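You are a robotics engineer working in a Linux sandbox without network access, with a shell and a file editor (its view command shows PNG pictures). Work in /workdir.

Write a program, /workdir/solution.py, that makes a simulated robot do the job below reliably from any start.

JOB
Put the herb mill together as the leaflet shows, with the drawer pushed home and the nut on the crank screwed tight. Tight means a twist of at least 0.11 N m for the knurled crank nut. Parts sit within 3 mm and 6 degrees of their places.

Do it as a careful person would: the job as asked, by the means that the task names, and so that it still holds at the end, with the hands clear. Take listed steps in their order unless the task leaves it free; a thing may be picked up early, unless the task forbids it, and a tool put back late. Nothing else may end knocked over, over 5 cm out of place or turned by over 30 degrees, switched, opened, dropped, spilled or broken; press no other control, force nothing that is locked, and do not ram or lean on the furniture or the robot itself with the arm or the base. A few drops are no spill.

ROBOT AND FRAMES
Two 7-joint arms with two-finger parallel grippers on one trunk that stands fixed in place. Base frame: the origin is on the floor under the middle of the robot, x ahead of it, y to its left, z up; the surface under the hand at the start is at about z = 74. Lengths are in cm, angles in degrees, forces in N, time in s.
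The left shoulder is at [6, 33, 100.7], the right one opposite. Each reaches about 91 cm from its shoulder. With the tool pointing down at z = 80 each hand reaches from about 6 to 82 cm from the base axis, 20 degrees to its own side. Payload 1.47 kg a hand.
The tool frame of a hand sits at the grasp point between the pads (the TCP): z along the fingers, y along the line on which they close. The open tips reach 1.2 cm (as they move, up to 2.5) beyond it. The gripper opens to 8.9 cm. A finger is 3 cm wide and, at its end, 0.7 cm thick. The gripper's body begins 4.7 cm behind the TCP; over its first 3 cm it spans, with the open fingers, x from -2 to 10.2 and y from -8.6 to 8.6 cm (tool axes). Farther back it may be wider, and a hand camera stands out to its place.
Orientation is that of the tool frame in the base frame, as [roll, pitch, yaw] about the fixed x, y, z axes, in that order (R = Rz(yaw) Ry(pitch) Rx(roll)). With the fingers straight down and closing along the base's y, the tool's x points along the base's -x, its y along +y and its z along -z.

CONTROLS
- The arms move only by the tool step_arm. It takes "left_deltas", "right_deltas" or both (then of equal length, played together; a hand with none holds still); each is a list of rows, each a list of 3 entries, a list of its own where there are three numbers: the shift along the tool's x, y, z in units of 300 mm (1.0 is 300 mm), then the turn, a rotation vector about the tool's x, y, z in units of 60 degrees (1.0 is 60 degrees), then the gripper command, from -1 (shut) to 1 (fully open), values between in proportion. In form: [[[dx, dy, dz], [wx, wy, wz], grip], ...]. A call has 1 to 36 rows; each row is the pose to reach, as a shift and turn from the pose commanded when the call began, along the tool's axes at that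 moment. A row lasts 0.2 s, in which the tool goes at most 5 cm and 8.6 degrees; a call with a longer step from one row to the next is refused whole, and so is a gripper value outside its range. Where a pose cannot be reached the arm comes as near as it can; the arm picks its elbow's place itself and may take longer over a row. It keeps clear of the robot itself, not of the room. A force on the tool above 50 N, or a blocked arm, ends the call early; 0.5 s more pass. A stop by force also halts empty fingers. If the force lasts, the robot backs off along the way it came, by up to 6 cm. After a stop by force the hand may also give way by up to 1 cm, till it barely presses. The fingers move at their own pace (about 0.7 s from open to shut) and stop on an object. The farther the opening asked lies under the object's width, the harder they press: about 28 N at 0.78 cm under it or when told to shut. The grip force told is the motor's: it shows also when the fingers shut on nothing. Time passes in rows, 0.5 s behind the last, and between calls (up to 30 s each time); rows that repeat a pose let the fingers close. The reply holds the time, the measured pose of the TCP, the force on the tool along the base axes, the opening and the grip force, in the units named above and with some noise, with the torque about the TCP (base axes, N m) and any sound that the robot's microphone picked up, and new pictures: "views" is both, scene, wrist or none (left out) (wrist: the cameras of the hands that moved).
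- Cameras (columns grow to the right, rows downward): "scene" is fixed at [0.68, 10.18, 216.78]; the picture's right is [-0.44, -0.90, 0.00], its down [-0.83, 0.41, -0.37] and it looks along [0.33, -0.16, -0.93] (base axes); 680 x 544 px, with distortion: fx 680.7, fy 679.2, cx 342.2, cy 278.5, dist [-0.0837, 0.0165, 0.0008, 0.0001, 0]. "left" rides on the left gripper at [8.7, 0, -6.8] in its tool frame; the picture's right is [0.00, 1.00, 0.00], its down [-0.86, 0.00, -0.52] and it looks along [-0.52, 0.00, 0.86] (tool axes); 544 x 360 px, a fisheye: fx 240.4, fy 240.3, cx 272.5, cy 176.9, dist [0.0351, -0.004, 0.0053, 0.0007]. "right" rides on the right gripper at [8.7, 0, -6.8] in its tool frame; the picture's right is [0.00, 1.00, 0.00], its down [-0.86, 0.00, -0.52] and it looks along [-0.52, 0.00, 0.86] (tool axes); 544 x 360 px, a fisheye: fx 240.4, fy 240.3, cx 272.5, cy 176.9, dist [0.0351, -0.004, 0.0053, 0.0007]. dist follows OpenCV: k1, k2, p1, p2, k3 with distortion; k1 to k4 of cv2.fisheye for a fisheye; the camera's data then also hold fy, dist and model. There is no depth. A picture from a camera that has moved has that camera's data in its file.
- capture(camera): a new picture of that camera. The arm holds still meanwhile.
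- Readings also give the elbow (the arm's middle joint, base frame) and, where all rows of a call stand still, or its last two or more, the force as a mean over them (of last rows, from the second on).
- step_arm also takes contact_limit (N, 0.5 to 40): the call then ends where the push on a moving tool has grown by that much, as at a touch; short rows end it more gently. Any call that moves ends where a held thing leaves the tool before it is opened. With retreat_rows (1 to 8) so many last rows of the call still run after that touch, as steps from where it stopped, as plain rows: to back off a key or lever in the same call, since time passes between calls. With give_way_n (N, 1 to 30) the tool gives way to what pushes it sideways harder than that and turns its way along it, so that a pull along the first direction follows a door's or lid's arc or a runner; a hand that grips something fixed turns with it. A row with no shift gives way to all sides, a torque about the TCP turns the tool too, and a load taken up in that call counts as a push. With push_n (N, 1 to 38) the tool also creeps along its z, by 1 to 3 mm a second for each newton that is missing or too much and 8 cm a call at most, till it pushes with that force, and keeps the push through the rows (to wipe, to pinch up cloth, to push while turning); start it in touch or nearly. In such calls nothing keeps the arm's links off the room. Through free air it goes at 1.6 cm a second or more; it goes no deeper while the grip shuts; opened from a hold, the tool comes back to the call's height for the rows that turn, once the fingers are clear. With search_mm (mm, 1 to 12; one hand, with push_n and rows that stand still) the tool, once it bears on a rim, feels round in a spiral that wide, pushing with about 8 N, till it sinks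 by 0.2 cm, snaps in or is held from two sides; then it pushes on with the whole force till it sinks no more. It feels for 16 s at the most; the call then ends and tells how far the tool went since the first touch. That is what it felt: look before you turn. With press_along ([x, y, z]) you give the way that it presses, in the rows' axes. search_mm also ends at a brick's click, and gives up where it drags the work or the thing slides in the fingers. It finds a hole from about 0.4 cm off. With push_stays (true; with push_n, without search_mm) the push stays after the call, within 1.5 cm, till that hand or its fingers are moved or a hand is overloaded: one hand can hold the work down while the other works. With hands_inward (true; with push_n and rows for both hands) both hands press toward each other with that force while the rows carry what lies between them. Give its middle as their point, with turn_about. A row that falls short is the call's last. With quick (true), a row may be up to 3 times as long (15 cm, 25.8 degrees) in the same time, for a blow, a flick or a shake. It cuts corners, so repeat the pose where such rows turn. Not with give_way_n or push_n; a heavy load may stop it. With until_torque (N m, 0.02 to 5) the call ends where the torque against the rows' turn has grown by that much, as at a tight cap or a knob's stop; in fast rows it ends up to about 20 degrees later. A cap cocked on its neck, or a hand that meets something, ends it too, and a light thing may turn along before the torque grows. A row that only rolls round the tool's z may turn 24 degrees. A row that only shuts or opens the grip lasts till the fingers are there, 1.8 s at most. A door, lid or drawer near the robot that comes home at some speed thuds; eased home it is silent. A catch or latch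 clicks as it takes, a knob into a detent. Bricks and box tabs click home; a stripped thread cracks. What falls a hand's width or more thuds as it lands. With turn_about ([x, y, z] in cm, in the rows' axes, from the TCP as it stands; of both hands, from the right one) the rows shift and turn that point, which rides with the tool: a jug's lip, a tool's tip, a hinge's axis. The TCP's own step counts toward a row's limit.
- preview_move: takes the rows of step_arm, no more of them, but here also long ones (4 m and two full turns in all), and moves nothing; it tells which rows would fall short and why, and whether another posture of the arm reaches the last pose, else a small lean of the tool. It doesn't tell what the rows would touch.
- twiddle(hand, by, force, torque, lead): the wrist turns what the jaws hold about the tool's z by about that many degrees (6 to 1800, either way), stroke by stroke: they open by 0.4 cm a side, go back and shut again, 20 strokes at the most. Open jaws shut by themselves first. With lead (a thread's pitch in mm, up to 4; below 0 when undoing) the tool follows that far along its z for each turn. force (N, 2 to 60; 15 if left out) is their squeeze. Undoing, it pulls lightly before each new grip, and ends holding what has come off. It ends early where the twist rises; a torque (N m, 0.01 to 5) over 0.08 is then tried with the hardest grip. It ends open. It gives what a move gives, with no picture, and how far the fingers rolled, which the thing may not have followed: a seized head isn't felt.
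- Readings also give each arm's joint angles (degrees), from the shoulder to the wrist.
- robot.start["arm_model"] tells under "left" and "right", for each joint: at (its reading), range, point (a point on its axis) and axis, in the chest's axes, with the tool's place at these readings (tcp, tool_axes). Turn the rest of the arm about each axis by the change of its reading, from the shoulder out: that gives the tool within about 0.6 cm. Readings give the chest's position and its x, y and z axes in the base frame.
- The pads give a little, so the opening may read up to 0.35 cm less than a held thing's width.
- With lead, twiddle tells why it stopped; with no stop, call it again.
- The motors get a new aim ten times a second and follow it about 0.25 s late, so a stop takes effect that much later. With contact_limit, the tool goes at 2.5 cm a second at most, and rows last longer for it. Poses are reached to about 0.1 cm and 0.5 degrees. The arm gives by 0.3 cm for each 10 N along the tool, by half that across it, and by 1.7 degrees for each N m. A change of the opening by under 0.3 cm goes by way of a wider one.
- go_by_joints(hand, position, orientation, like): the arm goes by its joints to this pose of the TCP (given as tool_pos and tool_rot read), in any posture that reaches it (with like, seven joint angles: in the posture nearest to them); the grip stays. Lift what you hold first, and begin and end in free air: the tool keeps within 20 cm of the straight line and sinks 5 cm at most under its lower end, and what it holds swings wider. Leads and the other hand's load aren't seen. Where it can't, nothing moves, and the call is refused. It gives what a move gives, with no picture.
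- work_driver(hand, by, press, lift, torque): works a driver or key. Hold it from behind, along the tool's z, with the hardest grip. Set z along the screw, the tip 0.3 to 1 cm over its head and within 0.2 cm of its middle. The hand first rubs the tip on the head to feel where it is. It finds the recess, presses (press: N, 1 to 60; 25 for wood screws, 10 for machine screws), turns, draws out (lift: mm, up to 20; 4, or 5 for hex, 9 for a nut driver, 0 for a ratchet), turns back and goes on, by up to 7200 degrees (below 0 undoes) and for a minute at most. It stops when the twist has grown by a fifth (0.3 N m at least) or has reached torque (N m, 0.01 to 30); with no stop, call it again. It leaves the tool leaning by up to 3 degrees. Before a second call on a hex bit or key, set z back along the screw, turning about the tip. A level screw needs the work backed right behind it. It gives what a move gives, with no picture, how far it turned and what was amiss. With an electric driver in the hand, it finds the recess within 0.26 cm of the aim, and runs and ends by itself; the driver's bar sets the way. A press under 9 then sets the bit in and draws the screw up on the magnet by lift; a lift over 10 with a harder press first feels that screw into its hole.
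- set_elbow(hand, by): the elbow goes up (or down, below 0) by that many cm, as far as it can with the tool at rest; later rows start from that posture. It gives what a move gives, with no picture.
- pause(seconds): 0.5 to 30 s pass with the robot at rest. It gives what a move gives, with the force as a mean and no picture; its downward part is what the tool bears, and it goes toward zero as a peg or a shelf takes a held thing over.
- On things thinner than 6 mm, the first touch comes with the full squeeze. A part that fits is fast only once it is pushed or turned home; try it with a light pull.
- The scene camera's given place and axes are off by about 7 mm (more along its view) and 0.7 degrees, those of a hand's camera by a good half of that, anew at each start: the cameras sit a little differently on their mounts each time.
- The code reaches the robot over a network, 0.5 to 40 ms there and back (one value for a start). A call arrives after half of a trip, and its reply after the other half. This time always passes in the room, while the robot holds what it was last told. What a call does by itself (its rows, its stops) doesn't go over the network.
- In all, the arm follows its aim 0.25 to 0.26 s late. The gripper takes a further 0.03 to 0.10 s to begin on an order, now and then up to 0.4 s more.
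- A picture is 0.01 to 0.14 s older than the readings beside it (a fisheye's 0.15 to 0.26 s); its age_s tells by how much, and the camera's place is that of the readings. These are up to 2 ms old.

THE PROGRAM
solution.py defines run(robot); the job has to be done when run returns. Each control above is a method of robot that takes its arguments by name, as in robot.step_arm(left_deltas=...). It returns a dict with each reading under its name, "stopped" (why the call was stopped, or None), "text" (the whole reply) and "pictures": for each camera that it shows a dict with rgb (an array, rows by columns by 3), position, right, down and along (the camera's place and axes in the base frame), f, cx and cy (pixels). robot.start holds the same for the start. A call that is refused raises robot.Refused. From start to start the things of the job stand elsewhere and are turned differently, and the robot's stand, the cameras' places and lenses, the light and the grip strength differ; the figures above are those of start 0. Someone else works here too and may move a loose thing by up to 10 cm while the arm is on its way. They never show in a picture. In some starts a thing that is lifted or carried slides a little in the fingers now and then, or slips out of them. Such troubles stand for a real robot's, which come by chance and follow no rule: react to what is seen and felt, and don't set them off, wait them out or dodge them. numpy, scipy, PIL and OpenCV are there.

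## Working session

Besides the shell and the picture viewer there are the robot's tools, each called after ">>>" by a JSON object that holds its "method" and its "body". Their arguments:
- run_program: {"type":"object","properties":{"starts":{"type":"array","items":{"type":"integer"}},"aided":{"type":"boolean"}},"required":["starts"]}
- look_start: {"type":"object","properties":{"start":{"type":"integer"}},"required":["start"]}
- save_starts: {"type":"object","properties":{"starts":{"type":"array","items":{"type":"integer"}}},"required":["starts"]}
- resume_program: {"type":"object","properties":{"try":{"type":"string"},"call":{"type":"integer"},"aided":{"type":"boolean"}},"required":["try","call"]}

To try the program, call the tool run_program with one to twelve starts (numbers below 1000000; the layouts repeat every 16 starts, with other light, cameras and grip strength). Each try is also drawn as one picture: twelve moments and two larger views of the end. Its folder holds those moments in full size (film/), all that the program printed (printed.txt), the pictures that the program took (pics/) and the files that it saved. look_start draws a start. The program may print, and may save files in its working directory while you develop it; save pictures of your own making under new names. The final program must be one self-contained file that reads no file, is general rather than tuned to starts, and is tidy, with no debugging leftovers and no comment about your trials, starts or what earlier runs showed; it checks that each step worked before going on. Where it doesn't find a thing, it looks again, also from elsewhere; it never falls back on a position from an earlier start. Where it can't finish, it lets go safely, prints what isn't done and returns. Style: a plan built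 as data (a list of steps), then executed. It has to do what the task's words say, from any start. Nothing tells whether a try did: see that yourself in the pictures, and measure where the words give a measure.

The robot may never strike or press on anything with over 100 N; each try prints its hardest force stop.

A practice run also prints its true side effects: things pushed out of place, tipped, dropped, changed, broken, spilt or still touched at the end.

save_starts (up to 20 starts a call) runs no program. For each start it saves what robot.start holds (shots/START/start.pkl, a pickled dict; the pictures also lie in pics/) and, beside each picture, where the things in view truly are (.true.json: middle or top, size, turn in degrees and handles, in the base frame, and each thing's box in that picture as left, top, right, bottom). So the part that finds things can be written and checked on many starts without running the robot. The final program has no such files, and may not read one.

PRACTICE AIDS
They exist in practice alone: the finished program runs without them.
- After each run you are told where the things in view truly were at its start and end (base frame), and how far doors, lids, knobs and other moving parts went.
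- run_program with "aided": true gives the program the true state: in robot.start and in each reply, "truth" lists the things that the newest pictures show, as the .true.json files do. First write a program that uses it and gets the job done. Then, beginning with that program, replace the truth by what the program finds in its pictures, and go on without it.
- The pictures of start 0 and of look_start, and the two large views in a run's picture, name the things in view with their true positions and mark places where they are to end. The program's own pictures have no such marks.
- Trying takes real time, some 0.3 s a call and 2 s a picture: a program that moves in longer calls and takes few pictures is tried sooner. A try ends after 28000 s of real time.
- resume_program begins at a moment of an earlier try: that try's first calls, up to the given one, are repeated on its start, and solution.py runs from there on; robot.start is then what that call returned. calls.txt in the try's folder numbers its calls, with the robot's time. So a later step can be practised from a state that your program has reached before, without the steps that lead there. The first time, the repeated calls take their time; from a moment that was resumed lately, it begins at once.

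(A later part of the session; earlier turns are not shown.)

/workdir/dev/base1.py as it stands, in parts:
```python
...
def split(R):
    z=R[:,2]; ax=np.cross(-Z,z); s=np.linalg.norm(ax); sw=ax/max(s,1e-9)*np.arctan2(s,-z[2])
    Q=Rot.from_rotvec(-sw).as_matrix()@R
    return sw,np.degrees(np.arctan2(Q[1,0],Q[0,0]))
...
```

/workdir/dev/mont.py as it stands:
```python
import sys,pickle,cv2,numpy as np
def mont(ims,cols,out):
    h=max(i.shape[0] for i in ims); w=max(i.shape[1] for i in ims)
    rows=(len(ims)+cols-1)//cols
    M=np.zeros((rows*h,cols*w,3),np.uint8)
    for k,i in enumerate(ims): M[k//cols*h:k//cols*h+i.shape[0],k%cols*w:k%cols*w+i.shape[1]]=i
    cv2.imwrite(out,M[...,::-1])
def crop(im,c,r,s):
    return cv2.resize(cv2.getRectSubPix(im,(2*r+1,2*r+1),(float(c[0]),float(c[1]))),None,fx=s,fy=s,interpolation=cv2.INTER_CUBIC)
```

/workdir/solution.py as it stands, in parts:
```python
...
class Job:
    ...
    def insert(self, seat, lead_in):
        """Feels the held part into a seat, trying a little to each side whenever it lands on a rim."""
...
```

>>> {"method": "run_program", "body": {"starts": [222,223,224,225,231]}}

```text
start 222: the program ran to its end; ended at 640 s after 366 calls; force stops 0; side effects: none; picture: runs/036_start222/film.png
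truly, at the start (base frame, cm): herb mill body middle [70.7, 15.4, 78.8], turned 68.0 degrees; powder drawer middle [51.4, 19.3, 76.2], turned 10.0 degrees; ring burr middle [80.2, 29.4, 75.1], turned -150.0 degrees; burr spindle middle [68.6, 33.2, 81.4], turned -90.0 degrees; brass hopper middle [59.9, -12.2, 77.6], turned -50.0 degrees; hopper cover middle [76.7, -23.2, 75.5], turned 166.0 degrees; mill crank middle [55.0, 6.1, 75.9], turned -24.0 degrees; knurled crank nut middle [56.6, -24.8, 75.7], turned -148.0 degrees; burr board middle [64.1, 41.2, 75.5], turned -90.0 degrees
truly, at the end (base frame, cm): herb mill body middle [52.2, 10.5, 78.8], turned 66.0 degrees; powder drawer middle [54.3, 9.6, 78.4], turned 66.0 degrees; ring burr middle [52.2, 10.5, 84.1], turned -114.0 degrees; brass hopper middle [52.2, 10.5, 87.0], turned -29.0 degrees; hopper cover middle [52.1, 10.5, 90.4], turned -164.0 degrees; mill crank middle [53.4, 13.9, 93.6], turned 70.0 degrees; knurled crank nut middle [52.2, 10.5, 93.6], turned 13.0 degrees; burr board middle [64.1, 41.2, 75.5], turned -90.0 degrees; crank board middle [64.1, -20.8, 74.5], turned -95.0 degrees
The herb mill is put together.

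start 223: the program ran to its end; ended at 763 s after 427 calls; force stops 0; side effects: none; picture: runs/036_start223/film.png
truly, at the start (base frame, cm): herb mill body middle [54.9, 19.7, 78.8], turned -165.0 degrees; powder drawer middle [59.7, 53.8, 77.0], turned 70.0 degrees; ring burr middle [68.8, 15.3, 75.1], turned -72.0 degrees; burr spindle middle [61.3, 40.3, 81.4], turned -100.0 degrees; brass hopper middle [39.9, -19.7, 76.8], turned 153.0 degrees; hopper cover middle [66.9, -24.4, 76.0], turned -12.0 degrees; mill crank middle [57.5, -18.7, 76.7], turned -36.0 degrees; knurled crank nut middle [60.4, 6.2, 74.9], turned -132.0 degrees; crank board middle [61.9, -13.2, 74.5], turned -100.0 degrees; burr board middle [58.4, 48.9, 75.5], turned -100.0 degrees
truly, at the end (base frame, cm): herb mill body middle [47.5, 14.1, 78.8], turned -168.0 degrees; powder drawer middle [47.0, 16.3, 78.4], turned -168.0 degrees; ring burr middle [47.5, 14.1, 84.1], turned -167.0 degrees; brass hopper middle [47.5, 14.1, 87.0], turned 163.0 degrees; hopper cover middle [47.5, 14.0, 90.4], turned -1.0 degrees; mill crank middle [43.9, 13.0, 93.6], turned -164.0 degrees; knurled crank nut middle [47.5, 14.0, 93.6], turned -3.0 degrees; burr board middle [58.3, 48.9, 75.5], turned -100.0 degrees; crank board middle [61.9, -13.2, 74.5], turned -100.0 degrees
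slide the drawer into the body: the drawer is no longer where it was
slide the drawer into the body: the drawer slipped out of the fingers
The herb mill is put together.

start 224: the program ran to its end; ended at 626 s after 371 calls; force stops 0; side effects: none; picture: runs/036_start224/film.png
truly, at the start (base frame, cm): herb mill body middle [58.1, -1.8, 78.8], turned 71.0 degrees; powder drawer middle [62.0, 29.5, 77.0], turned -90.0 degrees; ring burr middle [36.7, 8.2, 75.1], turned -85.0 degrees; burr spindle middle [66.6, 14.0, 81.4], turned -90.0 degrees; brass hopper middle [57.2, -15.6, 76.8], turned -14.0 degrees; hopper cover middle [45.7, -18.0, 75.2], turned 97.0 degrees; mill crank middle [40.4, -39.0, 75.9], turned 28.0 degrees; knurled crank nut middle [57.2, -32.8, 75.7], turned 138.0 degrees; crank board middle [61.1, -35.2, 74.5], turned -87.0 degrees; burr board middle [62.1, 22.0, 75.5], turned -90.0 degrees
truly, at the end (base frame, cm): herb mill body middle [48.6, 0.4, 78.8], turned 69.0 degrees; powder drawer middle [50.8, -0.4, 78.4], turned 69.0 degrees; ring burr middle [48.7, 0.5, 84.1], turned -111.0 degrees; brass hopper middle [48.7, 0.4, 87.0], turned 10.0 degrees; hopper cover middle [48.6, 0.4, 90.4], turned 130.0 degrees; mill crank middle [49.8, 3.9, 93.6], turned 72.0 degrees; knurled crank nut middle [48.6, 0.4, 93.6], turned -137.0 degrees; crank board middle [61.1, -35.2, 74.5], turned -87.0 degrees; burr board middle [62.1, 22.0, 75.5], turned -90.0 degrees; mill leaflet middle [88.4, -24.8, 87.3], turned -84.0 degrees
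The herb mill is put together.

start 225: the program ran to its end; ended at 941 s after 582 calls; force stops 0; side effects: none; picture: runs/036_start225/film.png
truly, at the start (base frame, cm): herb mill body middle [69.5, -0.9, 78.8], turned -131.0 degrees; powder drawer middle [64.7, 31.3, 77.0], turned -89.0 degrees; ring burr middle [76.4, 27.1, 75.8], turned -9.0 degrees; burr spindle middle [69.6, 15.9, 81.4], turned -89.0 degrees; brass hopper middle [53.6, -15.2, 76.8], turned -85.0 degrees; hopper cover middle [77.6, -32.1, 75.2], turned 82.0 degrees; mill crank middle [77.0, -20.9, 75.9], turned 91.0 degrees; knurled crank nut middle [72.1, -45.3, 75.7], turned 132.0 degrees; crank board middle [62.4, -36.0, 74.5], turned -83.0 degrees; burr board middle [64.9, 23.8, 75.5], turned -89.0 degrees
truly, at the end (base frame, cm): herb mill body middle [58.3, -0.3, 78.8], turned -132.0 degrees; powder drawer middle [56.6, 1.3, 78.4], turned -132.0 degrees; ring burr middle [58.4, -0.3, 84.1], turned 47.0 degrees; brass hopper middle [58.4, -0.3, 87.0], turned -83.0 degrees; hopper cover middle [58.3, -0.3, 90.4], turned 39.0 degrees; mill crank middle [56.0, -3.2, 93.6], turned -129.0 degrees; knurled crank nut middle [58.3, -0.3, 93.6], turned -178.0 degrees; crank board middle [62.4, -36.0, 74.5], turned -83.0 degrees; burr board middle [64.9, 23.8, 75.5], turned -89.0 degrees
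slide the drawer into the body: the drawer does not go in
seat the ring burr in the notches: the ring burr slipped out of the fingers
put the crank on the square: the crank is no longer where it was
The herb mill is put together.

start 231: the program ran to its end; ended at 661 s after 375 calls; force stops 0; side effects: none; picture: runs/036_start231/film.png
truly, at the start (base frame, cm): herb mill body middle [73.1, 17.4, 78.8], turned -11.0 degrees; powder drawer middle [65.5, 53.6, 77.0], turned 164.0 degrees; ring burr middle [54.1, 16.5, 75.1], turned 104.0 degrees; burr spindle middle [66.3, 36.7, 81.4], turned -107.0 degrees; brass hopper middle [67.2, -18.9, 77.6], turned -33.0 degrees; hopper cover middle [78.6, 3.8, 75.2], turned 15.0 degrees; mill crank middle [61.2, -0.7, 75.9], turned -107.0 degrees; knurled crank nut middle [73.0, -10.2, 75.7], turned 174.0 degrees
truly, at the end (base frame, cm): herb mill body middle [54.2, 8.8, 78.8], turned -13.0 degrees; powder drawer middle [53.7, 6.5, 78.4], turned -13.0 degrees; ring burr middle [54.2, 8.7, 84.1], turned 167.0 degrees; brass hopper middle [54.2, 8.7, 87.0], turned -1.0 degrees; hopper cover middle [54.2, 8.7, 90.4], turned 45.0 degrees; mill crank middle [57.9, 8.2, 93.6], turned -8.0 degrees; knurled crank nut middle [54.2, 8.7, 93.6], turned -65.0 degrees; burr board middle [64.3, 45.7, 75.5], turned -107.0 degrees; crank board middle [71.0, -19.1, 74.5], turned -106.0 degrees
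The herb mill is put together.
```

```bash
cd /workdir && for d in runs/03[56]_start*; do cmp -s $d/solution.py solution.py && echo -n "same " || echo -n "DIFF "; echo $d $(grep -c twiddle $d/calls.txt); done
python - <<'E'
import cv2,glob,os,sys,numpy as np
sys.path.insert(0,'dev')
from mont import mont
ims=[]
for d in sorted(glob.glob('runs/03[56]_start*')):
    fs=sorted(glob.glob(d+'/pics/*.png'),key=lambda f:int(os.path.basename(f).split('_')[0]))
    a=cv2.resize(cv2.imread(fs[-1])[40:320,132:412],(330,330))
    b=cv2.resize(cv2.imread(d+'/film.png')[400:600,995:1245],(412,330))
    im=np.hstack([a,b])[...,::-1].copy(); cv2.putText(im,d.split('start')[1],(5,25),0,0.8,(255,255,0),2); ims.append(im)
mont(ims,2,'/tmp/a.png')
E
grep -n "open(\|pickle\|import \|truth\|#" solution.py | grep -v "# ---" | cut -c1-170
```

```text
same runs/035_start218 1
same runs/035_start219 1
same runs/035_start220 1
same runs/035_start221 1
same runs/035_start230 1
same runs/036_start222 1
same runs/036_start223 1
same runs/036_start224 1
same runs/036_start225 1
same runs/036_start231 1
6:from contextlib import suppress
7:from dataclasses import dataclass, replace
8:from functools import lru_cache
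9:from itertools import product
11:import cv2
12:import numpy as np
13:from scipy.spatial.transform import Rotation
235:# Each origin is at the foot. The body's mouth and the drawer's knob face -y, the crank's arm is along x.
260:# The small features that tell how a thing is turned, and the turns to try.
889:# The doubt about a pose in a fit: three shifts and three turns.
893:# Points on the label of the body's front, and points on the dark rim to both sides of it.
1509:# Where the cameras look down from: x, the distance to the hand's own side and the height over the table.
1517:# The thread's pitch, how far over its seat the nut meets the thread, one stroke's turn and the final twist in N m.
1520:# The crank has play on the square. Stopped this far short, both it and the spindle are within their limits.
1523:# Until the nut is tight, the weight of the knob tilts the crank by this much.
1526:# When a step fails again and again, the cameras look from elsewhere: turned and leant by this much more.
1540:    # moving
1612:    # looking
1780:    # taking and putting
1924:    # the steps of the plan
2161:    # setbacks
```

View /tmp/a.png

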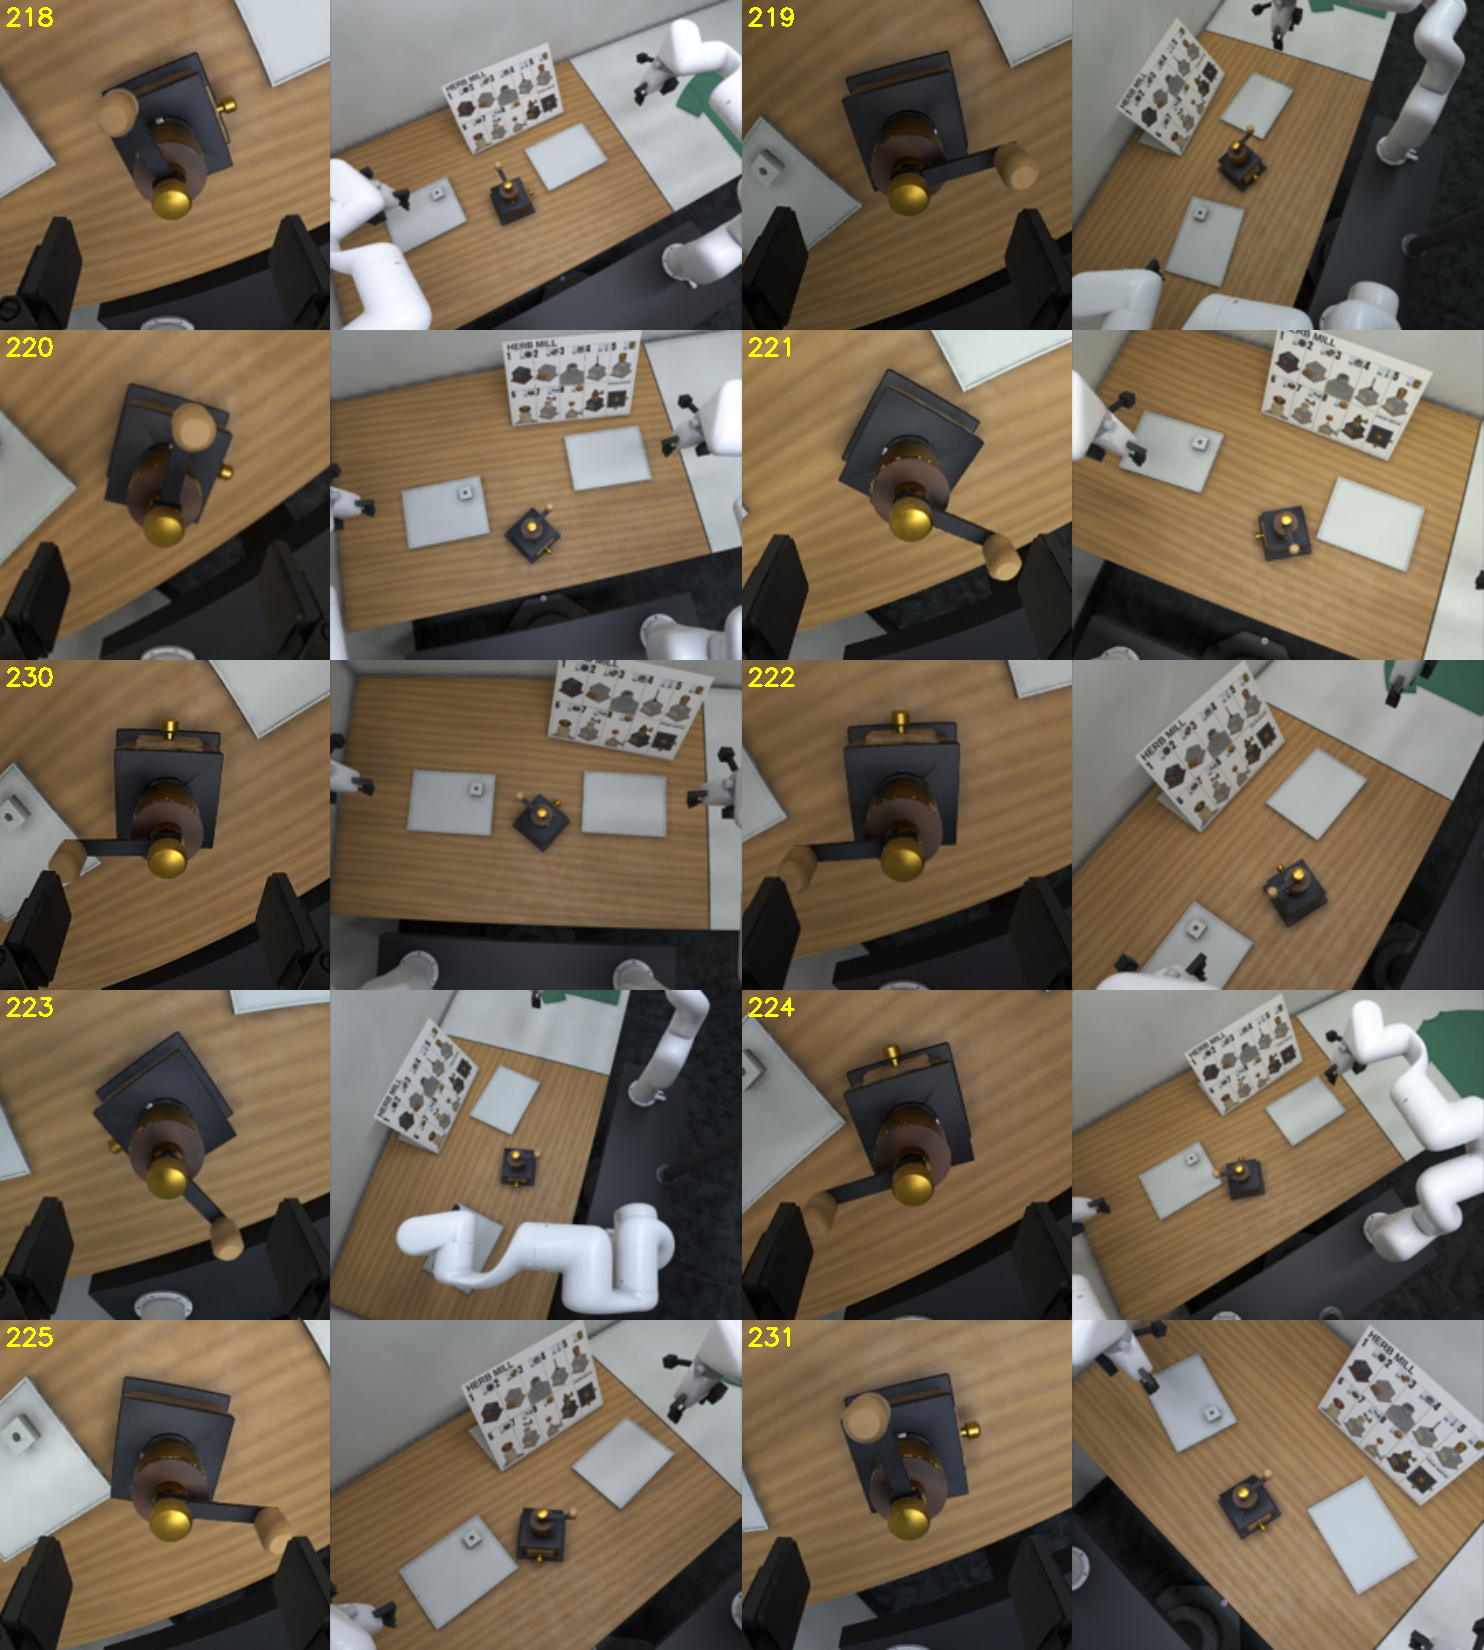

